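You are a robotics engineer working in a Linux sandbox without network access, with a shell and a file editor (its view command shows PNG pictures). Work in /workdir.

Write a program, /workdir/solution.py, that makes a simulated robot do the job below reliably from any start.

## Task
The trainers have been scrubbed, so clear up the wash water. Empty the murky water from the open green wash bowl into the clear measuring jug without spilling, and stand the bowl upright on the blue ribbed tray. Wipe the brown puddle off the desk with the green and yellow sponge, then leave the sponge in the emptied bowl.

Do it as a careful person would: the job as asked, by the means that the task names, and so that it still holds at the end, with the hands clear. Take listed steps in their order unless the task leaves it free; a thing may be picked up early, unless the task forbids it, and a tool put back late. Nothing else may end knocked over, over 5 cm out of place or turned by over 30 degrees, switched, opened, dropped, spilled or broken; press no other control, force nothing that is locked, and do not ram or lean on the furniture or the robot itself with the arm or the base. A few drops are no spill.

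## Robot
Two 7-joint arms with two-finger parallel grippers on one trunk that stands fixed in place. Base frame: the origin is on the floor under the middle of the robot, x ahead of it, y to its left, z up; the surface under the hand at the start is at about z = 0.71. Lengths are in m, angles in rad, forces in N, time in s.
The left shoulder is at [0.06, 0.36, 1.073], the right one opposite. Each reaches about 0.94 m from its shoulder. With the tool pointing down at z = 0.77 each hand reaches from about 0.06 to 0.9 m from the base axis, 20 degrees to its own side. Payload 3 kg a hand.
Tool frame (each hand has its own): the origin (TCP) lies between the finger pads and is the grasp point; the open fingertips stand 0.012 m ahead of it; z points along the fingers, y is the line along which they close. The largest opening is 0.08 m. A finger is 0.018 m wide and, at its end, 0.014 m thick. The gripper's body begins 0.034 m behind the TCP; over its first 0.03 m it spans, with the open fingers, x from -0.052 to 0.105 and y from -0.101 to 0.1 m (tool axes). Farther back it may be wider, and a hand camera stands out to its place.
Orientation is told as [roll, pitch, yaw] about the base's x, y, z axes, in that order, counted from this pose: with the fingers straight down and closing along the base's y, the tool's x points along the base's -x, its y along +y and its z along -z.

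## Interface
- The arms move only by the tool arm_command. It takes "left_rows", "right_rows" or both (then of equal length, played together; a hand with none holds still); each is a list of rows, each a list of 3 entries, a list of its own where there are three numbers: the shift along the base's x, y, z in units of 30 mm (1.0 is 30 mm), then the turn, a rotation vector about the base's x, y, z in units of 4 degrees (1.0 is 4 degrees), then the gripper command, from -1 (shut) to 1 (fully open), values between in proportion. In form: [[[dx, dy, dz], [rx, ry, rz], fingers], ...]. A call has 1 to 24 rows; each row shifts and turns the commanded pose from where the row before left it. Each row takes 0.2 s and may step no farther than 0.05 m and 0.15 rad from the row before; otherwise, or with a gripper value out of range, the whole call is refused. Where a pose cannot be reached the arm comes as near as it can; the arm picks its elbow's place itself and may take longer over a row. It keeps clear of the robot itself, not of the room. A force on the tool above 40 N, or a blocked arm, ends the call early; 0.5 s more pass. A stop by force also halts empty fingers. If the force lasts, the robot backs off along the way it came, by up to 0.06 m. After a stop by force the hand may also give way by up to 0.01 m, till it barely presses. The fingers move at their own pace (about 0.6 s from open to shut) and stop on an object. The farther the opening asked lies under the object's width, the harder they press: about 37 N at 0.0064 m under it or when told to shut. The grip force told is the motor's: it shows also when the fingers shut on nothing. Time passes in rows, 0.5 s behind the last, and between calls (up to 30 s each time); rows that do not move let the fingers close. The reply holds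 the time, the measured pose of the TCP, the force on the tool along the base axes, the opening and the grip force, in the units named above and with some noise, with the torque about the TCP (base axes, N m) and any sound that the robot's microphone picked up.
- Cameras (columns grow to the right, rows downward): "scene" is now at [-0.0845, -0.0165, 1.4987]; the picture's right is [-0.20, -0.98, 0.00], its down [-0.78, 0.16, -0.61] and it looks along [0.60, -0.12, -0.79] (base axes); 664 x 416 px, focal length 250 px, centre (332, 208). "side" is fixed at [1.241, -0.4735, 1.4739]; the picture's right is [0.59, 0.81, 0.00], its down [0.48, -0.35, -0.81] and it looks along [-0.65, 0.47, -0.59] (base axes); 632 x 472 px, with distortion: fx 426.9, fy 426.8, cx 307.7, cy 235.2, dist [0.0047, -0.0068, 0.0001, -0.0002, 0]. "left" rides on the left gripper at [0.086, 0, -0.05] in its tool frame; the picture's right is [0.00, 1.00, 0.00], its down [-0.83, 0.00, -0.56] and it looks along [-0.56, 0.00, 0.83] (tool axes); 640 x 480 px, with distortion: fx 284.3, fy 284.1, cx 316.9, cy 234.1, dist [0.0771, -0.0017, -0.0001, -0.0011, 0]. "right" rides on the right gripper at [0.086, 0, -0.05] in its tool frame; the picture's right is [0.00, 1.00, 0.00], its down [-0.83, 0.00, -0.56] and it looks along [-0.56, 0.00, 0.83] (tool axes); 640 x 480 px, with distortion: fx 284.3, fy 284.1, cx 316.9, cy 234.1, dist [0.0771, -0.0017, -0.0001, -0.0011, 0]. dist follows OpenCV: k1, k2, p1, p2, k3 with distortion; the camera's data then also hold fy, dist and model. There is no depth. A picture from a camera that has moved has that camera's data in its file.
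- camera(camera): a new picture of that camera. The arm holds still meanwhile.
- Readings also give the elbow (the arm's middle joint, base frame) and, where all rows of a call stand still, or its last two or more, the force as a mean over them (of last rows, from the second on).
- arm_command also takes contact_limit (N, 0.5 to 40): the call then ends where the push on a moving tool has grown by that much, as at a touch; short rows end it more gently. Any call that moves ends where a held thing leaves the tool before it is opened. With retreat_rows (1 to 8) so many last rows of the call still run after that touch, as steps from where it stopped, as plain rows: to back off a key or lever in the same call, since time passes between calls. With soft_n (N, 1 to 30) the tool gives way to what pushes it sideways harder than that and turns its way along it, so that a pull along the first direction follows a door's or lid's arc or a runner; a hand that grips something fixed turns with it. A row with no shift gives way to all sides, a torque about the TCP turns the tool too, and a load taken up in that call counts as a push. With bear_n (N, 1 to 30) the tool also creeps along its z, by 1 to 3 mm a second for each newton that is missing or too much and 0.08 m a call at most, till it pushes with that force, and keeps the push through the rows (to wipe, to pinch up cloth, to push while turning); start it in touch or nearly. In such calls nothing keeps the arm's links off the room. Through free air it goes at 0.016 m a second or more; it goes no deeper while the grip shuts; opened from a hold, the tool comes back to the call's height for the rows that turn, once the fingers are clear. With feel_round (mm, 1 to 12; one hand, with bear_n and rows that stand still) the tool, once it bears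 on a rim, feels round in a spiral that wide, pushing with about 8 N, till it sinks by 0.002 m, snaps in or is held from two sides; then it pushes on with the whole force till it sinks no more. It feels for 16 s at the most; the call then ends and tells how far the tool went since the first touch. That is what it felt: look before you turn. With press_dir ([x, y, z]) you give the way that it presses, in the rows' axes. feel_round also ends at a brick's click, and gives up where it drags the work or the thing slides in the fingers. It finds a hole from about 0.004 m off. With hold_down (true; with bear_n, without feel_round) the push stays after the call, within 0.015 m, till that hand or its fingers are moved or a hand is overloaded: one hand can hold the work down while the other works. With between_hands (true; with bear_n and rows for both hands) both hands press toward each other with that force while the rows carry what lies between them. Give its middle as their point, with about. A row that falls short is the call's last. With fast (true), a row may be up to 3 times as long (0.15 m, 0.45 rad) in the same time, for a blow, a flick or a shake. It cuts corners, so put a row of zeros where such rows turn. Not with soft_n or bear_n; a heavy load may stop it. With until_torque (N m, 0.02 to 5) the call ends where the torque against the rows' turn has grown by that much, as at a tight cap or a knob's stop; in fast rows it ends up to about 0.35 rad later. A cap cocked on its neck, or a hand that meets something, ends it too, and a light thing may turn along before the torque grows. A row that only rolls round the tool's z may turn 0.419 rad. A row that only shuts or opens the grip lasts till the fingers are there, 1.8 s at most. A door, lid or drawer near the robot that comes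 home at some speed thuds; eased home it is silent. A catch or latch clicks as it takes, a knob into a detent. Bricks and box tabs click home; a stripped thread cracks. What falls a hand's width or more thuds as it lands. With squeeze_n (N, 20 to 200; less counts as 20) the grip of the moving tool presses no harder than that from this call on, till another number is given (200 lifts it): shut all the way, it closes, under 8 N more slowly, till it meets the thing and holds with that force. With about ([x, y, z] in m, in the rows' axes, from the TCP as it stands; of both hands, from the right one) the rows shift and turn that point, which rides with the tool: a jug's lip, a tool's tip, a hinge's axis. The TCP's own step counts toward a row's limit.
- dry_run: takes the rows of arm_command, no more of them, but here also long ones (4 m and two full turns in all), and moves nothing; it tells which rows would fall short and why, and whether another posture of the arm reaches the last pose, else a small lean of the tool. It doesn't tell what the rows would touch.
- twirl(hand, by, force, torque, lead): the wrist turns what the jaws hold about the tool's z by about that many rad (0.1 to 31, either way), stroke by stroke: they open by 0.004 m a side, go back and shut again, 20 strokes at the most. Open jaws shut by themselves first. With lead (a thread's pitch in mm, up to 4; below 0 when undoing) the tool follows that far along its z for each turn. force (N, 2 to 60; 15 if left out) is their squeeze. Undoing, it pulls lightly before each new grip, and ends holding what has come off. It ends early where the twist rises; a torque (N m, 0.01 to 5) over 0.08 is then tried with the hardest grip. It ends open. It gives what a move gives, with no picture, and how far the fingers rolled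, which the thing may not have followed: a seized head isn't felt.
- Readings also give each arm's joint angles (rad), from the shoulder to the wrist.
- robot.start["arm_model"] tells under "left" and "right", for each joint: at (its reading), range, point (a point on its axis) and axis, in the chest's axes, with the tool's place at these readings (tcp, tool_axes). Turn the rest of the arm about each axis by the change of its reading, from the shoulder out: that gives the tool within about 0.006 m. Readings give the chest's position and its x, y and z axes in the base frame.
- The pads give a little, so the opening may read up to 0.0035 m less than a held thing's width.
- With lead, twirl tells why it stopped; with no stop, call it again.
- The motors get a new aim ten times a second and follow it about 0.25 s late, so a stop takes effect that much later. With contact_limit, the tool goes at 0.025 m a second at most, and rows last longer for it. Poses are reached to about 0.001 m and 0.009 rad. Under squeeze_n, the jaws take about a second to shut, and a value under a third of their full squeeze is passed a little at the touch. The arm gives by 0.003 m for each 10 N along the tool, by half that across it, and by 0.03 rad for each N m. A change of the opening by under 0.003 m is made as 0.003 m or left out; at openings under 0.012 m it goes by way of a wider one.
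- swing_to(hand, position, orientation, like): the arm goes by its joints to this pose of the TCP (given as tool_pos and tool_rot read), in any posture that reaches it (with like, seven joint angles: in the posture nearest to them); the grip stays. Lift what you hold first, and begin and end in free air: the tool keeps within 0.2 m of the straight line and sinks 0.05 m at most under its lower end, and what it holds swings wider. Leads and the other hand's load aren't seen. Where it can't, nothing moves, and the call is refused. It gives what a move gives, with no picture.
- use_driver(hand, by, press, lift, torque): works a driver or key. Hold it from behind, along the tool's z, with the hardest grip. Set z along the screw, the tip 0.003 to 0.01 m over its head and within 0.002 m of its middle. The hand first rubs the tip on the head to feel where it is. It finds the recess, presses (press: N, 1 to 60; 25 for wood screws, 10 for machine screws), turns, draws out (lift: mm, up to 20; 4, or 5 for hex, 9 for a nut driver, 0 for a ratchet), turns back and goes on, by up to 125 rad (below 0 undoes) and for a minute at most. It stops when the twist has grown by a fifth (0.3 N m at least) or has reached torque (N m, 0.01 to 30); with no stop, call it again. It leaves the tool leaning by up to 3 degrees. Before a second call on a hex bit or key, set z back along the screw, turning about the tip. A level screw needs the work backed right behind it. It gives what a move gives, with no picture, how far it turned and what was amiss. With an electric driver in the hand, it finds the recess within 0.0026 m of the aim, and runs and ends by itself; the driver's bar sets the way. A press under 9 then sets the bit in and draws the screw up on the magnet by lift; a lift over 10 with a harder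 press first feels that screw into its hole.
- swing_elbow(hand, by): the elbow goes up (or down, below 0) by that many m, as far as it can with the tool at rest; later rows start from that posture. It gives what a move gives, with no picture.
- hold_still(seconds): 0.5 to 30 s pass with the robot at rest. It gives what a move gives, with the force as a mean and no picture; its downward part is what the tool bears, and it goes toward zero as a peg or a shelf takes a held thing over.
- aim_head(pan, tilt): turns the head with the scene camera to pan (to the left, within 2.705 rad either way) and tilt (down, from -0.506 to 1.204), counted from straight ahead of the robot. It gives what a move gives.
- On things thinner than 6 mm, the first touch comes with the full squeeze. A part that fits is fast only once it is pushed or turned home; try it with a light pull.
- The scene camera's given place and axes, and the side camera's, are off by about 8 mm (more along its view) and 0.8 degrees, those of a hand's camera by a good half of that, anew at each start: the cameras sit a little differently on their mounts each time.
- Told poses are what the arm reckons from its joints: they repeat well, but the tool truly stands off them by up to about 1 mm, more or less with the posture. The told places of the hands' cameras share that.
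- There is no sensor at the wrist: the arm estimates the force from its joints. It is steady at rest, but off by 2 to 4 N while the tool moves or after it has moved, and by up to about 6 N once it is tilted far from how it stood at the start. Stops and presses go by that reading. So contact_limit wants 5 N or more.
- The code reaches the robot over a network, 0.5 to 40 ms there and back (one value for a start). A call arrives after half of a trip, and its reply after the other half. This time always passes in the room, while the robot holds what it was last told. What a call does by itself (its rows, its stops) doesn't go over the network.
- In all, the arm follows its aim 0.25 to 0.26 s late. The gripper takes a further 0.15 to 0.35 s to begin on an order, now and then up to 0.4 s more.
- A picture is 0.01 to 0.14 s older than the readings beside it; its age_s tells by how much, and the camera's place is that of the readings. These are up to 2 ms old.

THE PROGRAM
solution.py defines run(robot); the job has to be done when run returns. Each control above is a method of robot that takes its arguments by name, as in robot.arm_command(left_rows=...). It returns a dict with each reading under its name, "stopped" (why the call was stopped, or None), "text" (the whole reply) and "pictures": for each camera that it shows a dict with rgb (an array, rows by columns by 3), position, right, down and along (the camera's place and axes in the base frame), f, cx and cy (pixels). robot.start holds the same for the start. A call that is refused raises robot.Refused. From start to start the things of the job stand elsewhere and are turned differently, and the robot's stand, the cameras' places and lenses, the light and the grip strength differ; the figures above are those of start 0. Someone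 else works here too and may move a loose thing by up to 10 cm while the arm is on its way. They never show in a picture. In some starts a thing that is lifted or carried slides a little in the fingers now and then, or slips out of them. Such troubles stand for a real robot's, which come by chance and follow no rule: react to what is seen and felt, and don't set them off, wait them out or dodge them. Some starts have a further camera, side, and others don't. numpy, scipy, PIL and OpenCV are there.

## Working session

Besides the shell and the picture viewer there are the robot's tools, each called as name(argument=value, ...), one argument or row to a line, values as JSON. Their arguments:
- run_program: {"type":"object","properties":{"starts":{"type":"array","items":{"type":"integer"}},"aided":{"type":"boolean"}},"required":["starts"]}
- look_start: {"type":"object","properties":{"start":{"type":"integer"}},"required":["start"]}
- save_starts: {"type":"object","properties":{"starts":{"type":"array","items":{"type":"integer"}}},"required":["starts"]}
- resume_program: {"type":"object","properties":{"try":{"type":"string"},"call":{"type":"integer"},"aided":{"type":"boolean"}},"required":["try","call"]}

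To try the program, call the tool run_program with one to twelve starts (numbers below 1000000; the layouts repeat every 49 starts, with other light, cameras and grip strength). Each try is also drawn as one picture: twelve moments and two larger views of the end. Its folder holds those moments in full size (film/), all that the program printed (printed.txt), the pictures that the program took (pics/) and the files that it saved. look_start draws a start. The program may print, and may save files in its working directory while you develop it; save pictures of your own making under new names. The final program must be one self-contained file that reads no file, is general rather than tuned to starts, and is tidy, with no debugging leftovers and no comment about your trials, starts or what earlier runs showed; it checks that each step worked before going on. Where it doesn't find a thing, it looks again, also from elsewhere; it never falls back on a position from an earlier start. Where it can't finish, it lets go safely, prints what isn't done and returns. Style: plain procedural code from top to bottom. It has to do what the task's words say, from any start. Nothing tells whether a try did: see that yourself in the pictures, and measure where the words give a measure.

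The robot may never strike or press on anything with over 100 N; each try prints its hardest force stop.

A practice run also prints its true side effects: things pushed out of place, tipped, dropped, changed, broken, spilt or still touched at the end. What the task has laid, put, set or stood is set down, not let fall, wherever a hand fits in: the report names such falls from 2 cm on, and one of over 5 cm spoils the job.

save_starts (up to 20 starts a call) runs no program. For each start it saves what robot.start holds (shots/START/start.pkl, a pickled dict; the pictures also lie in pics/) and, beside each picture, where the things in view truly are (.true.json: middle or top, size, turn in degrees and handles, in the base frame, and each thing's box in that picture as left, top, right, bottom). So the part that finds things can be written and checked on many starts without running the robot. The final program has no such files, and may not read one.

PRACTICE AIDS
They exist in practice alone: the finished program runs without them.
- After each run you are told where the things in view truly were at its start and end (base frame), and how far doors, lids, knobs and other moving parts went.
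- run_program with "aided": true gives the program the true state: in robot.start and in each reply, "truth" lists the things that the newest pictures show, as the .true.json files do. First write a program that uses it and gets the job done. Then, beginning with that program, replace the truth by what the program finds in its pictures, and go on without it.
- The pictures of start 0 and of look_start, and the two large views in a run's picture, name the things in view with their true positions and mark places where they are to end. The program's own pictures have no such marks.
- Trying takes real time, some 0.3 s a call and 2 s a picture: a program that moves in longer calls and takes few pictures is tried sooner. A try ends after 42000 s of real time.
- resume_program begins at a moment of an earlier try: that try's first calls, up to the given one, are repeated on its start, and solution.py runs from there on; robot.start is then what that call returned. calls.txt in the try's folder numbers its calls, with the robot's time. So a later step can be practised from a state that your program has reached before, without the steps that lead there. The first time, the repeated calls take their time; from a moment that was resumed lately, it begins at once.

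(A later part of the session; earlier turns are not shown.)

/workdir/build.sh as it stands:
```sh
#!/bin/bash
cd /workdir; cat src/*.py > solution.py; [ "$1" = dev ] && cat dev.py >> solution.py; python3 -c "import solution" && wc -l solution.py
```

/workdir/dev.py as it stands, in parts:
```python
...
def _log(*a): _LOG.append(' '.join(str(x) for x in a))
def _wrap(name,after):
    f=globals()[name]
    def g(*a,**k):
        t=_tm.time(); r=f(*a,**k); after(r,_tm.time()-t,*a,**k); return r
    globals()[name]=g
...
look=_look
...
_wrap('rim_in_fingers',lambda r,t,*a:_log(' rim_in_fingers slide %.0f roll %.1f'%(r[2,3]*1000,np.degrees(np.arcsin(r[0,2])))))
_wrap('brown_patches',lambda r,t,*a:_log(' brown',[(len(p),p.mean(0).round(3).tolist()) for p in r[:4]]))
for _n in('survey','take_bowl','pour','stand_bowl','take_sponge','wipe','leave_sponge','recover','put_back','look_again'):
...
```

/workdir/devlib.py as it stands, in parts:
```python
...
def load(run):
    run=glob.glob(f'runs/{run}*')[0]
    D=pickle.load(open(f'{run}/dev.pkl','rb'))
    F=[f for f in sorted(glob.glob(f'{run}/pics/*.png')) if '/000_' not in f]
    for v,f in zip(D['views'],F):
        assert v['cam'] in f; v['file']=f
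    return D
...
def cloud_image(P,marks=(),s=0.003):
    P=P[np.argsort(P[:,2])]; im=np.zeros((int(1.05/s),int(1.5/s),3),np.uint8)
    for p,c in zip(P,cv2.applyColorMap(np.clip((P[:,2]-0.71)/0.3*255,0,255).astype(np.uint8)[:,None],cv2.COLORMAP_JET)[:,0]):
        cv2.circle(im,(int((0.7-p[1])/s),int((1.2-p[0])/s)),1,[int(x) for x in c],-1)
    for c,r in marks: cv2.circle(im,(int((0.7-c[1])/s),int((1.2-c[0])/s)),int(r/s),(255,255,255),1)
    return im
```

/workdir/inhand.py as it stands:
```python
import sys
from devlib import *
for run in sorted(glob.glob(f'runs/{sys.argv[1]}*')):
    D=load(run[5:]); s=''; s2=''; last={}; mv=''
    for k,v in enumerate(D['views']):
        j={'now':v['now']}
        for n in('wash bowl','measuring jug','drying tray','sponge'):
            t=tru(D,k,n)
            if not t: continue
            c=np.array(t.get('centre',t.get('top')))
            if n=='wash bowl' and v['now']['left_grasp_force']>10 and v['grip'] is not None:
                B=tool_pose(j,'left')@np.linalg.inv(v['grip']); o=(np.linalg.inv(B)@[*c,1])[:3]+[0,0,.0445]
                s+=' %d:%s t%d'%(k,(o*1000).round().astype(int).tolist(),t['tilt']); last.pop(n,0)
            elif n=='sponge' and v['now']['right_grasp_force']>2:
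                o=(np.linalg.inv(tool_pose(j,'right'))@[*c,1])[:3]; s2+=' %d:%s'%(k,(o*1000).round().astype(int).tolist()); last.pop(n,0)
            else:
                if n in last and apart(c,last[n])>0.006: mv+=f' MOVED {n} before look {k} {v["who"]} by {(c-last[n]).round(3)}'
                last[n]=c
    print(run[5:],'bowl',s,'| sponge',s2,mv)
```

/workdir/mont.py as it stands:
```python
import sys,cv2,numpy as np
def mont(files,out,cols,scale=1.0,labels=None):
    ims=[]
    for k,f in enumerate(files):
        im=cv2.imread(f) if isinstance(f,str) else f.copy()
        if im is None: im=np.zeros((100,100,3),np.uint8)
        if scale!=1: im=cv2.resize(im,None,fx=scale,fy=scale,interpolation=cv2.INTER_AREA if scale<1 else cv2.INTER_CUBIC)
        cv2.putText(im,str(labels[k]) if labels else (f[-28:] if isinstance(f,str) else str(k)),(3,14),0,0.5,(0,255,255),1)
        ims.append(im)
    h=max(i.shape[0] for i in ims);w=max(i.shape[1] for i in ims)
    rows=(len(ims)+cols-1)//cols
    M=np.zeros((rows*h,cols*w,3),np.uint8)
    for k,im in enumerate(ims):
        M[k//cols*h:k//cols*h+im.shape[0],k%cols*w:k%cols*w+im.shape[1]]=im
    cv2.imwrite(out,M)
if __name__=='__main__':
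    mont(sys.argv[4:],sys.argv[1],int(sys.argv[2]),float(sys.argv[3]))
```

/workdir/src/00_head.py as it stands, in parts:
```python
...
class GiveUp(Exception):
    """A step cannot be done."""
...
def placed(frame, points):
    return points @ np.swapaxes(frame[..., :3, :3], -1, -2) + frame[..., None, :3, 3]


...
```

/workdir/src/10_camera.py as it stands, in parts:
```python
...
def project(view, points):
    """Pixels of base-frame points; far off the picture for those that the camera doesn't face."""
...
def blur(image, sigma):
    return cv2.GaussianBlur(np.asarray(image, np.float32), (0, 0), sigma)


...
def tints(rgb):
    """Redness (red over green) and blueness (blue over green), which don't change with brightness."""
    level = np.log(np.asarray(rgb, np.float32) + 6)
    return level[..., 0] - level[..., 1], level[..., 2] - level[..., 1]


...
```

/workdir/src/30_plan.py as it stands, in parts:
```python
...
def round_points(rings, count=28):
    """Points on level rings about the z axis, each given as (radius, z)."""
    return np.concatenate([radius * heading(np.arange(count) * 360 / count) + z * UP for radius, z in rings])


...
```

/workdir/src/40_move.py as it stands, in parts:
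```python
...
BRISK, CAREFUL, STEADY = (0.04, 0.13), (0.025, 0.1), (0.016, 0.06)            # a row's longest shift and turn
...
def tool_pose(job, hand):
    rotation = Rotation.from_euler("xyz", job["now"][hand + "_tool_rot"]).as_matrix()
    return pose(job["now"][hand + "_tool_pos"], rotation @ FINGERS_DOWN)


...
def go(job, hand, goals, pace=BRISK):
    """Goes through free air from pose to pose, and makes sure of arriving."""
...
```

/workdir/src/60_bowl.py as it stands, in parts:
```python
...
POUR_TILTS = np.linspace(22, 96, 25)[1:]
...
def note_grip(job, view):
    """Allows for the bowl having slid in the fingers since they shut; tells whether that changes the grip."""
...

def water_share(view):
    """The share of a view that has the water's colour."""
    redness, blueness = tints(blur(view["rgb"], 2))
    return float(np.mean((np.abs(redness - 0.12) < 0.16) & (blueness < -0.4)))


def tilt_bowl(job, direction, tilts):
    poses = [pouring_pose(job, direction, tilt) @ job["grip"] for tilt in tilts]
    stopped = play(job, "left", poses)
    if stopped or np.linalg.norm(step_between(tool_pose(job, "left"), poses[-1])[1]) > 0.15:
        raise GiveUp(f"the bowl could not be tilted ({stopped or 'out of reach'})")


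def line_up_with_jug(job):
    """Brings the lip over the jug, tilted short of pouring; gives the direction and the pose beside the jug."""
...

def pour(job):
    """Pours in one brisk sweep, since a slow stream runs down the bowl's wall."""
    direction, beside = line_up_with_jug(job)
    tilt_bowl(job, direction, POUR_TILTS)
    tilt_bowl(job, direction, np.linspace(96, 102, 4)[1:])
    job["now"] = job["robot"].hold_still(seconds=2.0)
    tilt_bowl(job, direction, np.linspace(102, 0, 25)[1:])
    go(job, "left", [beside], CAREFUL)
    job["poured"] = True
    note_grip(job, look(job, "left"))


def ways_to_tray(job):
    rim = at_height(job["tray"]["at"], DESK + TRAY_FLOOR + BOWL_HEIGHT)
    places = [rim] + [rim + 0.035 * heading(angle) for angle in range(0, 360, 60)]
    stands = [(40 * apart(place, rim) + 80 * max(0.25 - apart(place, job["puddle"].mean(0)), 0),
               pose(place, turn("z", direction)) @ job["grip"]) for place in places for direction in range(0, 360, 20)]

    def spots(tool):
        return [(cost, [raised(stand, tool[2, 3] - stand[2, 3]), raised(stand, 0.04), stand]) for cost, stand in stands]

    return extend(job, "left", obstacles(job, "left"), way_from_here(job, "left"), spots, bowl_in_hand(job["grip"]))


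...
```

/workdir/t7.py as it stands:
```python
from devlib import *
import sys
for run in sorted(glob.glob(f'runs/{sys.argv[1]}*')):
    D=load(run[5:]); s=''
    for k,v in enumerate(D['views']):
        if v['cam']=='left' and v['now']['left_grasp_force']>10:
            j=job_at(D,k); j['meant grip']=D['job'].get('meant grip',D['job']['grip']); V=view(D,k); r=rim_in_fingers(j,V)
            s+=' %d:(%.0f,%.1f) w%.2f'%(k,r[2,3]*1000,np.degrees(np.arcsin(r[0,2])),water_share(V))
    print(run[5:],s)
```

View /workdir/v/a.png

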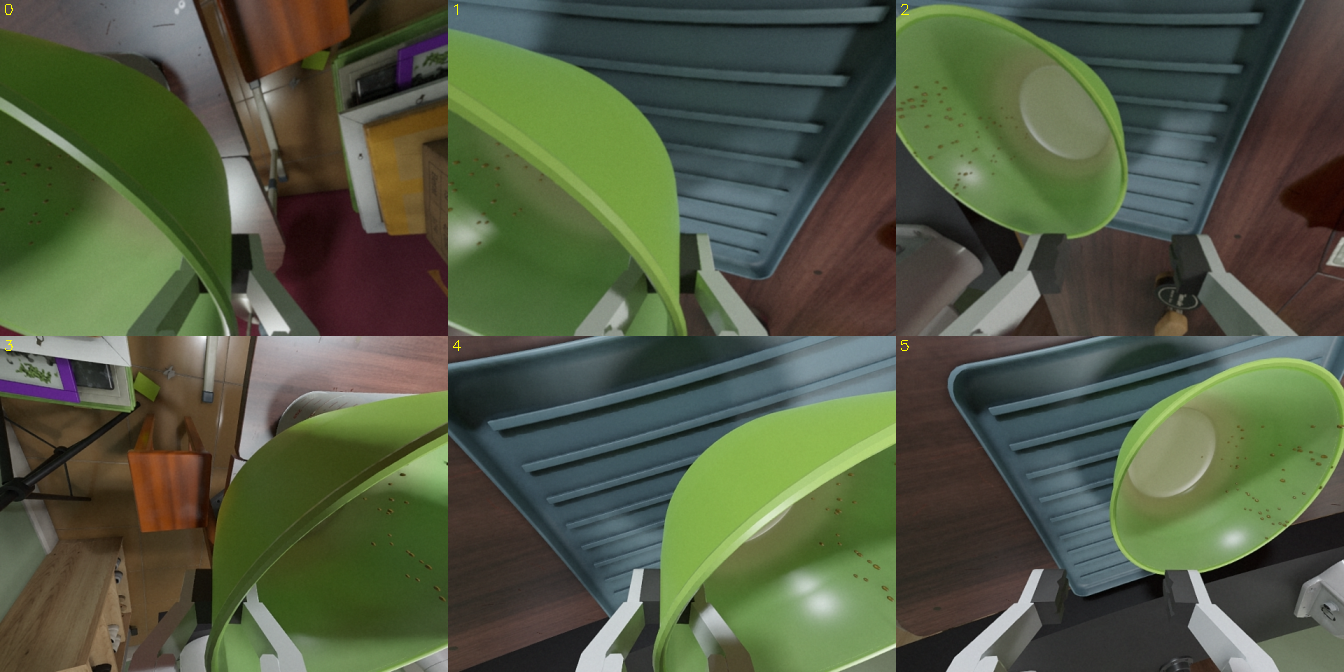

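```bash
cd /workdir && python3 - <<'EOF'
def sub(f,a,b):
    s=open(f).read(); assert a in s,(f,a[:50]); open(f,'w').write(s.replace(a,b))
def between(f,start,end,new):
    s=open(f).read(); i=s.index(start); j=s.index(end,i) if end else len(s); open(f,'w').write(s[:i]+new+s[j:])
between('src/60_bowl.py','def water_share','def tilt_bowl','''def water_share(job, view):
    """How much of the held bowl's lower wall shows the water's colour in the hand's camera."""
    wall = round_points([(0.068, -0.052), (0.066, -0.058)], 60)
    u, v = project(view, placed(tool_pose(job, "left") @ np.linalg.inv(job["grip"]), wall)).T
    redness, blueness = tints(blur(view["rgb"], 2))
    return ndimage.map_coordinates(1.0 * ((redness > -0.02) & (blueness < -0.35)), [v, u], order=0).mean()


''')
between('src/60_bowl.py','def pour(job)','def ways_to_tray','''def pour(job):
    """Pours in one brisk sweep, since a slow stream runs down the bowl's wall."""
    for _ in range(2):
        direction, beside = line_up_with_jug(job)
        tilt_bowl(job, direction, POUR_TILTS)
        tilt_bowl(job, direction, np.linspace(96, 102, 4)[1:])
        job["now"] = job["robot"].hold_still(seconds=2.0)
        tilt_bowl(job, direction, np.linspace(102, 0, 25)[1:])
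        go(job, "left", [beside], CAREFUL)
        view = look(job, "left")
        note_grip(job, view)
        job["poured"] = water_share(job, view) < 0.1
        if job["poured"]:
            return
    raise GiveUp("water stays in the bowl")


''')
sub('t7.py','water_share(V)','water_share(j,V)')
sub('dev.py',"_wrap('brown_patches'","_wrap('water_share',lambda r,t,*a:_log(' water %.2f'%r))\n_wrap('brown_patches'")
EOF
python3 t7.py 01[56] | sed 's/([^)]*)//g'; ./build.sh dev
```

```text
015_start0  18: w0.41 19: w0.42 20: w0.42 22: w0.00 23: w0.00
015_start57  18: w0.47 19: w0.47 20: w0.46 22: w0.00 23: w0.00
015_start65  18: w0.43 19: w0.42 20: w0.31 22: w0.00 23: w0.00 25: w0.00
015_start85  18: w0.44 19: w0.44 20: w0.44 22: w0.00 23: w0.00
016_start0  18: w0.41 19: w0.41 20: w0.24 22: w0.00 23: w0.00
016_start101  18: w0.39 19: w0.28 20: w0.21 22: w0.00 23: w0.00
016_start102  18: w0.52 19: w0.48 20: w0.50 22: w0.00 23: w0.01
016_start103  18: w0.33 19: w0.33 20: w0.34 22: w0.00 23: w0.00
016_start104  18: w0.40 19: w0.41 20: w0.36 22: w0.00 23: w0.00
016_start105  18: w0.37 19: w0.33 20: w0.25 22: w0.00 23: w0.00
016_start65  18: w0.44 19: w0.45 20: w0.41 22: w0.00 23: w0.00
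016_start85  18: w0.44 19: w0.44 20: w0.43 22: w0.00 23: w0.00
1215 solution.py
```

run_program(
  starts=[65,101,106,107,108,109,110,111,112,113],
  aided=true,
)

```text
start 65: the program ran to its end; ended at 201 s after 112 calls; force stops 0; side effects: none; picture: runs/017_start65/film.png
truly, at the start (base frame, m): wash bowl middle [0.946, 0.307, 0.755], turned -103.0 degrees; measuring jug middle [0.707, 0.203, 0.782], turned -104.0 degrees; drying tray top [0.396, -0.001, 0.717], turned -85.0 degrees; sponge middle [0.667, -0.348, 0.726]
truly, at the end (base frame, m): wash bowl middle [0.393, -0.001, 0.762], turned 179.0 degrees; measuring jug middle [0.707, 0.203, 0.782], turned -104.0 degrees; drying tray top [0.396, -0.001, 0.717], turned -85.0 degrees; sponge middle [0.393, -0.003, 0.741]; nail brush middle [0.56, -0.445, 0.727], turned -102.0 degrees
truly, parts that move: left desk drawer slides from 0 (shut) to 260 (open) mm: 0 at the start, 0 to 0 on the way, 0 at the end; lamp head turns from 0 (shut) to 30 (open) degrees: 0.1 at the start, 0.1 to 0.1 on the way, 0.1 at the end; lamp switch turns from 0 (shut) to 60 (open) degrees: 60 at the start, 60 to 60 on the way, 60 at the end; insole ball turns from -50 (shut) to 65 (open) degrees: -0 at the start, -0 to -0 on the way, -0 at the end; insole toe turns from -50 (shut) to 65 (open) degrees: -0 at the start, -0 to -0 on the way, -0 at the end; right desk drawer slides from 0 (shut) to 260 (open) mm: 0 at the start, 0 to 0 on the way, 0 at the end; insole ball turns from -50 (shut) to 65 (open) degrees: -0 at the start, -0 to -0 on the way, -0 at the end; insole ball turns from -50 (shut) to 65 (open) degrees: -0 at the start, -0 to -0 on the way, -0 at the end

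start 101: the program ran to its end; ended at 200 s after 109 calls; force stops 0; side effects: none; picture: runs/017_start101/film.png
truly, at the start (base frame, m): wash bowl middle [0.767, 0.303, 0.755], turned -173.0 degrees; measuring jug middle [0.492, 0.28, 0.782], turned -49.0 degrees; drying tray top [0.352, -0.051, 0.717], turned -92.0 degrees; sponge middle [0.66, -0.399, 0.726]; sticker middle [0.662, -0.18, 0.71], turned -81.0 degrees; black tin lid middle [0.508, -0.335, 0.727], turned -90.0 degrees; black polish tin middle [0.508, -0.335, 0.719], turned -90.0 degrees
truly, at the end (base frame, m): wash bowl middle [0.35, -0.048, 0.762], turned 101.0 degrees; measuring jug middle [0.492, 0.28, 0.782], turned -49.0 degrees; drying tray top [0.352, -0.051, 0.717], turned -92.0 degrees; sponge middle [0.352, -0.049, 0.742]; nail brush middle [0.51, -0.445, 0.727], turned -102.0 degrees; black tin lid middle [0.508, -0.335, 0.727], turned -90.0 degrees; black polish tin middle [0.508, -0.335, 0.719], turned -90.0 degrees
truly, parts that move: lamp head turns from 0 (shut) to 30 (open) degrees: 0.1 at the start, 0.1 to 0.1 on the way, 0.1 at the end; left desk drawer slides from 0 (shut) to 260 (open) mm: 0 at the start, 0 to 0 on the way, 0 at the end; lamp switch turns from 0 (shut) to 60 (open) degrees: 60 at the start, 60 to 60 on the way, 60 at the end; right desk drawer slides from 0 (shut) to 260 (open) mm: 0 at the start, 0 to 0 on the way, 0 at the end; insole ball turns from -50 (shut) to 65 (open) degrees: -0 at the start, -0 to -0 on the way, -0 at the end

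start 106: the program ran to its end; ended at 108 s after 80 calls; force stops 0; side effects: sponge was laid on the spill, not wiped over it; picture: runs/017_start106/film.png
truly, at the start (base frame, m): wash bowl middle [0.879, 0.242, 0.755], turned -90.0 degrees; measuring jug middle [0.679, 0.269, 0.782], turned 148.0 degrees; drying tray top [0.359, -0.008, 0.717], turned -178.0 degrees; sponge middle [0.631, -0.367, 0.726]; lamp head middle [0.978, 0.164, 1.054], turned to 0.1 degrees (shut 0.0, open 30.0)
truly, at the end (base frame, m): wash bowl middle [0.879, 0.242, 0.755], turned -90.0 degrees; measuring jug middle [0.679, 0.269, 0.782], turned 148.0 degrees; drying tray top [0.359, -0.008, 0.717], turned -178.0 degrees; sponge middle [0.631, -0.367, 0.726]; black tin lid middle [0.508, -0.385, 0.727], turned -90.0 degrees; nail brush middle [0.51, -0.495, 0.727], turned -102.0 degrees; black polish tin middle [0.508, -0.385, 0.719], turned -90.0 degrees
truly, parts that move: lamp head turns from 0 (shut) to 30 (open) degrees: 0.1 at the start, 0.1 to 0.1 on the way, 0.1 at the end; lamp switch turns from 0 (shut) to 60 (open) degrees: 60 at the start, 60 to 60 on the way, 60 at the end
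Not done: emptying the bowl into the jug, standing the bowl on the tray, wiping up the puddle, leaving the sponge in the bowl; the bowl could not be taken

start 107: the program ran to its end; ended at 206 s after 113 calls; force stops 0; side effects: none; picture: runs/017_start107/film.png
truly, at the start (base frame, m): wash bowl middle [0.845, 0.354, 0.755], turned 7.0 degrees; measuring jug middle [0.677, 0.064, 0.782], turned -92.0 degrees; drying tray top [0.37, -0.1, 0.717], turned -90.0 degrees; sponge middle [0.78, -0.251, 0.726]
truly, at the end (base frame, m): wash bowl middle [0.368, -0.101, 0.762], turned -99.0 degrees; measuring jug middle [0.677, 0.064, 0.782], turned -92.0 degrees; drying tray top [0.37, -0.1, 0.717], turned -90.0 degrees; sponge middle [0.368, -0.103, 0.741]; nail brush middle [0.51, -0.445, 0.727], turned -102.0 degrees; black tin lid middle [0.508, -0.335, 0.727], turned -90.0 degrees; black polish tin middle [0.508, -0.335, 0.719], turned -90.0 degrees
truly, parts that move: lamp head turns from 0 (shut) to 30 (open) degrees: 0.1 at the start, 0.1 to 0.1 on the way, 0.1 at the end; left desk drawer slides from 0 (shut) to 260 (open) mm: 0 at the start, 0 to 0 on the way, 0 at the end; lamp switch turns from 0 (shut) to 60 (open) degrees: 60 at the start, 60 to 60 on the way, 60 at the end; insole ball turns from -50 (shut) to 65 (open) degrees: -0 at the start, -0 to -0 on the way, -0 at the end; insole ball turns from -50 (shut) to 65 (open) degrees: -0 at the start, -0 to -0 on the way, -0 at the end; right desk drawer slides from 0 (shut) to 260 (open) mm: 0 at the start, 0 to 0 on the way, 0 at the end; insole toe turns from -50 (shut) to 65 (open) degrees: -0 at the start, -0 to -0 on the way, -0 at the end; insole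 toe turns from -50 (shut) to 65 (open) degrees: -0 at the start, -0 to -0 on the way, -0 at the end

start 108: the program ran to its end; ended at 202 s after 112 calls; force stops 0; side effects: none; picture: runs/017_start108/film.png
truly, at the start (base frame, m): wash bowl middle [0.845, 0.313, 0.755], turned 108.0 degrees; measuring jug middle [0.568, 0.304, 0.782], turned -167.0 degrees; drying tray top [0.337, -0.005, 0.717], turned 0.0 degrees; sponge middle [0.74, -0.166, 0.726]; lamp head middle [0.978, 0.214, 1.054], turned to 0.1 degrees (shut 0.0, open 30.0)
truly, at the end (base frame, m): wash bowl middle [0.373, -0.006, 0.762], turned -71.0 degrees; measuring jug middle [0.568, 0.304, 0.782], turned -167.0 degrees; drying tray top [0.337, -0.005, 0.717], turned 0.0 degrees; sponge middle [0.373, -0.004, 0.741]
truly, parts that move: lamp head turns from 0 (shut) to 30 (open) degrees: 0.1 at the start, 0.1 to 0.1 on the way, 0.1 at the end; left desk drawer slides from 0 (shut) to 260 (open) mm: 0 at the start, 0 to 0 on the way, 0 at the end; lamp switch turns from 0 (shut) to 60 (open) degrees: 60 at the start, 60 to 60 on the way, 60 at the end; right desk drawer slides from 0 (shut) to 260 (open) mm: 0 at the start, 0 to 0 on the way, 0 at the end; insole ball turns from -50 (shut) to 65 (open) degrees: -0 at the start, -0 to -0 on the way, -0 at the end; insole ball turns from -50 (shut) to 65 (open) degrees: -0 at the start, -0 to -0 on the way, -0 at the end; insole toe turns from -50 (shut) to 65 (open) degrees: -0 at the start, -0 to -0 on the way, -0 at the end; insole ball turns from -50 (shut) to 65 (open) degrees: -0 at the start, -0 to -0 on the way, -0 at the end

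start 109: the program ran to its end; ended at 196 s after 110 calls; force stops 0; side effects: none; picture: runs/017_start109/film.png
truly, at the start (base frame, m): wash bowl middle [0.857, 0.315, 0.755], turned -90.0 degrees; measuring jug middle [0.686, 0.042, 0.782], turned 13.0 degrees; drying tray top [0.37, -0.1, 0.717], turned -90.0 degrees; sponge middle [0.649, -0.363, 0.726]
truly, at the end (base frame, m): wash bowl middle [0.369, -0.1, 0.762], turned 160.0 degrees; measuring jug middle [0.686, 0.042, 0.782], turned 13.0 degrees; drying tray top [0.37, -0.1, 0.717], turned -90.0 degrees; sponge middle [0.37, -0.097, 0.742]; nail brush middle [0.51, -0.445, 0.727], turned -102.0 degrees; black tin lid middle [0.508, -0.335, 0.727], turned -90.0 degrees; black polish tin middle [0.508, -0.335, 0.719], turned -90.0 degrees
truly, parts that move: lamp head turns from 0 (shut) to 30 (open) degrees: 0.1 at the start, 0.1 to 0.1 on the way, 0.1 at the end; left desk drawer slides from 0 (shut) to 260 (open) mm: 0 at the start, 0 to 0 on the way, 0 at the end; lamp switch turns from 0 (shut) to 60 (open) degrees: 60 at the start, 60 to 60 on the way, 60 at the end; insole ball turns from -50 (shut) to 65 (open) degrees: -0 at the start, -0 to -0 on the way, -0 at the end; insole ball turns from -50 (shut) to 65 (open) degrees: -0 at the start, -0 to -0 on the way, -0 at the end; insole toe turns from -50 (shut) to 65 (open) degrees: -0 at the start, -0 to -0 on the way, -0 at the end; right desk drawer slides from 0 (shut) to 260 (open) mm: 0 at the start, 0 to 0 on the way, 0 at the end

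start 110: the program ran to its end; ended at 206 s after 112 calls; force stops 0; side effects: none; picture: runs/017_start110/film.png
truly, at the start (base frame, m): wash bowl middle [0.696, 0.304, 0.755], turned 136.0 degrees; measuring jug middle [0.397, 0.169, 0.782], turned -87.0 degrees; drying tray top [0.37, -0.1, 0.717], turned -90.0 degrees; sponge middle [0.593, -0.45, 0.726]; lamp head middle [0.978, 0.214, 1.054], turned to 0.1 degrees (shut 0.0, open 30.0); black tin lid middle [0.508, -0.335, 0.727], turned -90.0 degrees
truly, at the end (base frame, m): wash bowl middle [0.34, -0.099, 0.762], turned -24.0 degrees; measuring jug middle [0.397, 0.169, 0.782], turned -87.0 degrees; drying tray top [0.37, -0.1, 0.717], turned -90.0 degrees; sponge middle [0.339, -0.1, 0.742]; nail brush middle [0.51, -0.445, 0.727], turned -102.0 degrees; black tin lid middle [0.508, -0.335, 0.727], turned -90.0 degrees; black polish tin middle [0.508, -0.335, 0.719], turned -90.0 degrees
truly, parts that move: lamp head turns from 0 (shut) to 30 (open) degrees: 0.1 at the start, 0.1 to 0.1 on the way, 0.1 at the end; left desk drawer slides from 0 (shut) to 260 (open) mm: 0 at the start, 0 to 0 on the way, 0 at the end; lamp switch turns from 0 (shut) to 60 (open) degrees: 60 at the start, 60 to 60 on the way, 60 at the end; right desk drawer slides from 0 (shut) to 260 (open) mm: 0 at the start, 0 to 0 on the way, 0 at the end; insole ball turns from -50 (shut) to 65 (open) degrees: -0 at the start, -0 to -0 on the way, -0 at the end; insole ball turns from -50 (shut) to 65 (open) degrees: -0 at the start, -0 to -0 on the way, -0 at the end; insole ball turns from -50 (shut) to 65 (open) degrees: -0 at the start, -0 to -0 on the way, -0 at the end

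start 111: the program ran to its end; ended at 200 s after 109 calls; force stops 0; side effects: none; picture: runs/017_start111/film.png
truly, at the start (base frame, m): wash bowl middle [0.863, 0.382, 0.755], turned 84.0 degrees; measuring jug middle [0.651, 0.329, 0.782], turned 106.0 degrees; drying tray top [0.344, -0.027, 0.717], turned 0.0 degrees; sponge middle [0.619, -0.378, 0.726]; lamp head middle [0.978, 0.264, 1.054], turned to 0.1 degrees (shut 0.0, open 30.0); lamp switch middle [1.028, 0.285, 1.127], turned to 60.0 degrees (shut 0.0, open 60.0)
truly, at the end (base frame, m): wash bowl middle [0.344, -0.027, 0.762], turned -35.0 degrees; measuring jug middle [0.651, 0.329, 0.782], turned 106.0 degrees; drying tray top [0.344, -0.027, 0.717], turned 0.0 degrees; sponge middle [0.343, -0.027, 0.742]; nail brush middle [0.51, -0.395, 0.727], turned -102.0 degrees
truly, parts that move: lamp head turns from 0 (shut) to 30 (open) degrees: 0.1 at the start, 0.1 to 0.1 on the way, 0.1 at the end; lamp switch turns from 0 (shut) to 60 (open) degrees: 60 at the start, 60 to 60 on the way, 60 at the end; left desk drawer slides from 0 (shut) to 260 (open) mm: 0 at the start, 0 to 0 on the way, 0 at the end; right desk drawer slides from 0 (shut) to 260 (open) mm: 0 at the start, 0 to 0 on the way, 0 at the end; insole ball turns from -50 (shut) to 65 (open) degrees: -0 at the start, -0 to -0 on the way, -0 at the end

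start 112: the program ran to its end; ended at 199 s after 110 calls; force stops 0; side effects: none; picture: runs/017_start112/film.png
truly, at the start (base frame, m): wash bowl middle [0.795, 0.369, 0.755], turned 4.0 degrees; measuring jug middle [0.522, 0.238, 0.782], turned -178.0 degrees; drying tray top [0.37, -0.05, 0.717], turned -90.0 degrees; sponge middle [0.633, -0.305, 0.726]
truly, at the end (base frame, m): wash bowl middle [0.37, -0.055, 0.762], turned -99.0 degrees; measuring jug middle [0.522, 0.238, 0.782], turned -178.0 degrees; drying tray top [0.37, -0.05, 0.717], turned -90.0 degrees; sponge middle [0.37, -0.055, 0.742]; nail brush middle [0.51, -0.395, 0.727], turned -102.0 degrees; black tin lid middle [0.508, -0.285, 0.727], turned -90.0 degrees
truly, parts that move: lamp head turns from 0 (shut) to 30 (open) degrees: 0.1 at the start, 0.1 to 0.1 on the way, 0.1 at the end; left desk drawer slides from 0 (shut) to 260 (open) mm: 0 at the start, 0 to 0 on the way, 0 at the end; lamp switch turns from 0 (shut) to 60 (open) degrees: 60 at the start, 60 to 60 on the way, 60 at the end; right desk drawer slides from 0 (shut) to 260 (open) mm: 0 at the start, 0 to 0 on the way, 0 at the end; insole ball turns from -50 (shut) to 65 (open) degrees: -0 at the start, -0 to -0 on the way, -0 at the end; insole ball turns from -50 (shut) to 65 (open) degrees: -0 at the start, -0 to -0 on the way, -0 at the end

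start 113: the program ran to its end; ended at 202 s after 112 calls; force stops 0; side effects: none; picture: runs/017_start113/film.png
truly, at the start (base frame, m): wash bowl middle [0.836, 0.32, 0.755], turned 67.0 degrees; measuring jug middle [0.518, 0.248, 0.782], turned -158.0 degrees; drying tray top [0.378, -0.063, 0.717], turned 177.0 degrees; sponge middle [0.747, -0.155, 0.726]
truly, at the end (base frame, m): wash bowl middle [0.361, -0.096, 0.762], turned -47.0 degrees; measuring jug middle [0.518, 0.248, 0.782], turned -158.0 degrees; drying tray top [0.378, -0.063, 0.717], turned 177.0 degrees; sponge middle [0.359, -0.096, 0.742]; nail brush middle [0.51, -0.445, 0.727], turned -102.0 degrees; black tin lid middle [0.508, -0.335, 0.727], turned -90.0 degrees; black polish tin middle [0.508, -0.335, 0.719], turned -90.0 degrees
truly, parts that move: lamp head turns from 0 (shut) to 30 (open) degrees: 0.1 at the start, 0.1 to 0.1 on the way, 0.1 at the end; left desk drawer slides from 0 (shut) to 260 (open) mm: 0 at the start, 0 to 0 on the way, 0 at the end; lamp switch turns from 0 (shut) to 60 (open) degrees: 60 at the start, 60 to 60 on the way, 60 at the end; right desk drawer slides from 0 (shut) to 260 (open) mm: 0 at the start, 0 to 0 on the way, 0 at the end; insole ball turns from -50 (shut) to 65 (open) degrees: -0 at the start, -0 to -0 on the way, -0 at the end; insole ball turns from -50 (shut) to 65 (open) degrees: -0 at the start, -0 to -0 on the way, -0 at the end; insole toe turns from -50 (shut) to 65 (open) degrees: -0 at the start, -0 to -0 on the way, -0 at the end; insole toe turns from -50 (shut) to 65 (open) degrees: -0 at the start, -0 to -0 on the way, -0 at the end
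```

```bash
cd /workdir; python3 inhand.py 017 | cut -c1-420; grep -h "left the tool" runs/017*/log.txt | wc -l; grep -h "extend\|==" runs/017_start106/log.txt | head -12 | cut -c1-100; for s in runs/017*; do echo -n "$s "; grep -h "rim_in\|brown" $s/log.txt | sed 's/ rim_in_fingers slide//; s/roll //' | tr '\n' ';' | cut -c1-200; echo; done
cat > t5.py <<'EOF'
from devlib import *
D=load('017_start106'); j=D['job']; print(j['jug'],j['bowl'])
m=[(j['bowl']['at'],.0825),(j['jug']['at'],.058)]
im=cloud_image(j['clutter']['left'],m,0.0015)[:480,130:620]
mont([im,cv2.imread(D['views'][0]['file'])],'v/a.png',2)
EOF
python3 t5.py
```

```text
017_start101 bowl  17:[0, -2, 0] t0 18:[-1, -2, -2] t2 19:[-1, -2, -2] t2 20:[-1, -3, -1] t23 21:[-1, -3, -1] t23 22:[-1, -3, -1] t1 23:[-1, -3, -1] t2 24:[-1, -3, -1] t2 | sponge  31:[-1, 0, 14] 32:[-1, 0, 14] 33:[0, 0, 14] 34:[0, 0, 14] 35:[0, -1, 14] 
017_start106 bowl  | sponge  
017_start107 bowl  17:[-1, 1, -1] t0 18:[-1, 1, -2] t1 19:[-1, 1, -2] t1 20:[-1, 1, -2] t23 21:[-1, 1, -2] t23 22:[-1, 1, -2] t1 23:[-1, 1, -1] t1 24:[-1, 0, -2] t1 | sponge  31:[-1, 0, 15] 32:[-1, 0, 15] 33:[-1, 0, 15] 34:[-1, 0, 15] 35:[-2, 0, 15] 
017_start108 bowl  17:[-1, -1, -1] t0 18:[-2, -2, -2] t1 19:[-2, -2, -2] t1 20:[-2, -3, -2] t23 21:[-1, -3, -3] t23 22:[-1, -2, -2] t1 23:[-1, -3, -2] t2 24:[-1, -3, -2] t1 | sponge  31:[0, 1, 15] 32:[0, 1, 16] 33:[-1, 1, 16] 34:[-1, 1, 16] 35:[0, 1, 15] 
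017_start109 bowl  17:[-1, 0, -1] t0 18:[-1, 0, -2] t2 19:[-1, -1, -1] t2 20:[-2, 0, -2] t23 21:[-2, 0, -2] t23 22:[-1, 0, -2] t1 23:[-2, 0, -2] t2 24:[-2, 0, -2] t2 | sponge  31:[-11, -1, 13] 32:[-11, -1, 13] 33:[-11, -1, 10] 34:[-11, -1, 10] 35:[-11, -1, 11] 
017_start110 bowl  17:[0, 1, -1] t0 18:[-1, 0, -2] t1 19:[-1, 0, -2] t1 20:[0, 1, -2] t23 21:[0, 1, -2] t24 22:[-1, 2, -2] t2 23:[-1, 2, -3] t2 24:[-1, 2, -2] t2 25:[-1, 1, -2] t2 | sponge  32:[0, 0, 13] 33:[0, 0, 13] 34:[0, 0, 14] 35:[0, 0, 14] 36:[0, 1, 14] 
017_start111 bowl  17:[-1, 0, -1] t0 18:[-1, 0, -2] t1 19:[-1, 0, -2] t1 20:[-1, 0, -1] t23 21:[-1, 0, -1] t23 22:[-1, 0, -3] t2 23:[-1, 0, -2] t2 24:[-1, 0, -2] t2 | sponge  31:[0, 0, 14] 32:[0, 0, 14] 33:[1, 0, 14] 34:[1, 0, 14] 35:[0, 0, 14] 
017_start112 bowl  17:[0, 1, -2] t0 18:[0, 1, -5] t2 19:[0, 1, -5] t2 20:[-1, 2, -5] t23 21:[-1, 2, -5] t23 22:[0, 3, -6] t2 23:[0, 3, -6] t2 24:[-1, 3, -5] t2 | sponge  31:[-1, 0, 13] 32:[-1, 0, 13] 33:[0, 1, 13] 34:[0, 1, 13] 35:[-1, 1, 13] 
017_start113 bowl  17:[0, 3, -1] t0 18:[-1, 3, -2] t1 19:[-1, 3, -2] t1 20:[-1, 2, -1] t23 21:[-1, 2, -1] t23 22:[-1, 3, -1] t1 23:[-1, 3, -1] t1 24:[0, 3, -2] t1 | sponge  31:[-1, 0, 16] 32:[-1, 0, 16] 33:[-1, 0, 17] 34:[-1, 0, 17] 35:[-1, 0, 17] 
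017_start65 bowl  17:[-2, -3, -1] t0 18:[-1, -2, -1] t1 19:[-1, -2, -1] t1 20:[-1, -3, -1] t23 21:[-1, -3, -1] t23 22:[-1, -2, -1] t1 23:[0, -3, -1] t1 24:[-1, -3, -1] t1 | sponge  31:[-1, -1, 14] 32:[-1, -1, 14] 33:[-1, -1, 14] 34:[-1, -1, 14] 35:[-1, -1, 15] 
0
== survey 0.0
== take_bowl 52.0
 extend 1 0.1s 10.45 [ 0.11  1.31  0.35  0.78 -0.63  1.09 -3.16]
 extend 0 0.0s
 extend 0 0.0s
 extend 0 0.0s
 extend 1 0.2s 8.09 [-0.11  1.23  0.24  0.92 -0.01  0.94 -2.86]
 extend 0 0.0s
 extend 0 0.0s
 extend 0 0.0s
== look_again 52.0
 extend 1 0.0s 10.43 [ 0.11  1.31  0.37  0.77 -0.65  1.09 -3.16]
runs/017_start101  brown [(2227, [0.622, -0.105])]; 0 0.0; 1 0.0; 0 0.0; 1 -1.5; 2 0.0;LOOK 33 right brown_remains 179.6 | bowl [0.35, -0.048, 0.762] 0 101.0 |  jug [0.492, 0.28, 0.782] 0 -49.0 | tray [0.352, -0.051, 0

runs/017_start106  brown [(2229, [0.622, -0.154])];

runs/017_start107  brown [(2216, [0.619, -0.106])]; 1 -1.5; 2 -1.5; 3 -1.5; 0 0.0; 0 0.0;LOOK 33 right brown_remains 187.4 | bowl [0.368, -0.101, 0.762] 0 -99.0 |  jug [0.677, 0.064, 0.782] 0 -92.0 | tray [0.37, -0.1, 

runs/017_start108  brown [(2476, [0.62, -0.105])]; 4 -3.0; 3 -3.0; 2 -1.5; 3 -3.0; 3 -3.0;LOOK 33 right brown_remains 180.3 | bowl [0.373, -0.006, 0.762] 0 -71.0 |  jug [0.568, 0.304, 0.782] 0 -167.0 | tray [0.337, -0.

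runs/017_start109  brown [(2214, [0.619, -0.105])]; 2 -1.5; 3 -1.5; 2 0.0; 4 -1.5; 3 0.0;LOOK 33 right brown_remains 177.2 | bowl [0.369, -0.1, 0.762] 0 160.0 |  jug [0.686, 0.042, 0.782] 0 13.0 | tray [0.37, -0.1, 0.7

runs/017_start110  brown [(2295, [0.62, -0.104])]; 1 0.0; 2 0.0; 1 1.5; 1 1.5; 3 0.0;LOOK 34 right brown_remains 186.1 | bowl [0.34, -0.099, 0.762] 0 -24.0 |  jug [0.397, 0.169, 0.782] 0 -87.0 | tray [0.37, -0.1, 0.719

runs/017_start111  brown [(2225, [0.623, -0.054])]; 0 -1.5; -1 0.0; 1 -1.5; 0 0.0; 1 0.0;LOOK 33 right brown_remains 179.6 | bowl [0.344, -0.027, 0.762] 0 -35.0 |  jug [0.651, 0.329, 0.782] 0 106.0 | tray [0.344, -0.02

runs/017_start112  brown [(2250, [0.62, -0.054])]; 5 0.0; 5 1.5; 4 3.0; 4 3.0; 4 3.0;LOOK 33 right brown_remains 179.0 | bowl [0.37, -0.055, 0.762] 0 -99.0 |  jug [0.522, 0.238, 0.782] 0 -178.0 | tray [0.37, -0.05, 0.7

runs/017_start113  brown [(2326, [0.62, -0.105])]; -2 1.5; -3 1.5; -3 1.5; -3 0.0; 0 0.0;LOOK 33 right brown_remains 180.7 | bowl [0.361, -0.096, 0.762] 0 -47.0 |  jug [0.518, 0.248, 0.782] 0 -158.0 | tray [0.378, -0.0

runs/017_start65  brown [(2244, [0.671, -0.106])]; -2 1.5; -2 1.5; 0 0.0; -2 1.5; 0 0.0;LOOK 33 right brown_remains 181.1 | bowl [0.393, -0.001, 0.762] 0 179.0 |  jug [0.707, 0.203, 0.782] 0 -104.0 | tray [0.396, -0.0

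{'at': array([0.6894, 0.2621])} {'at': array([0.8798, 0.245 ])}
```

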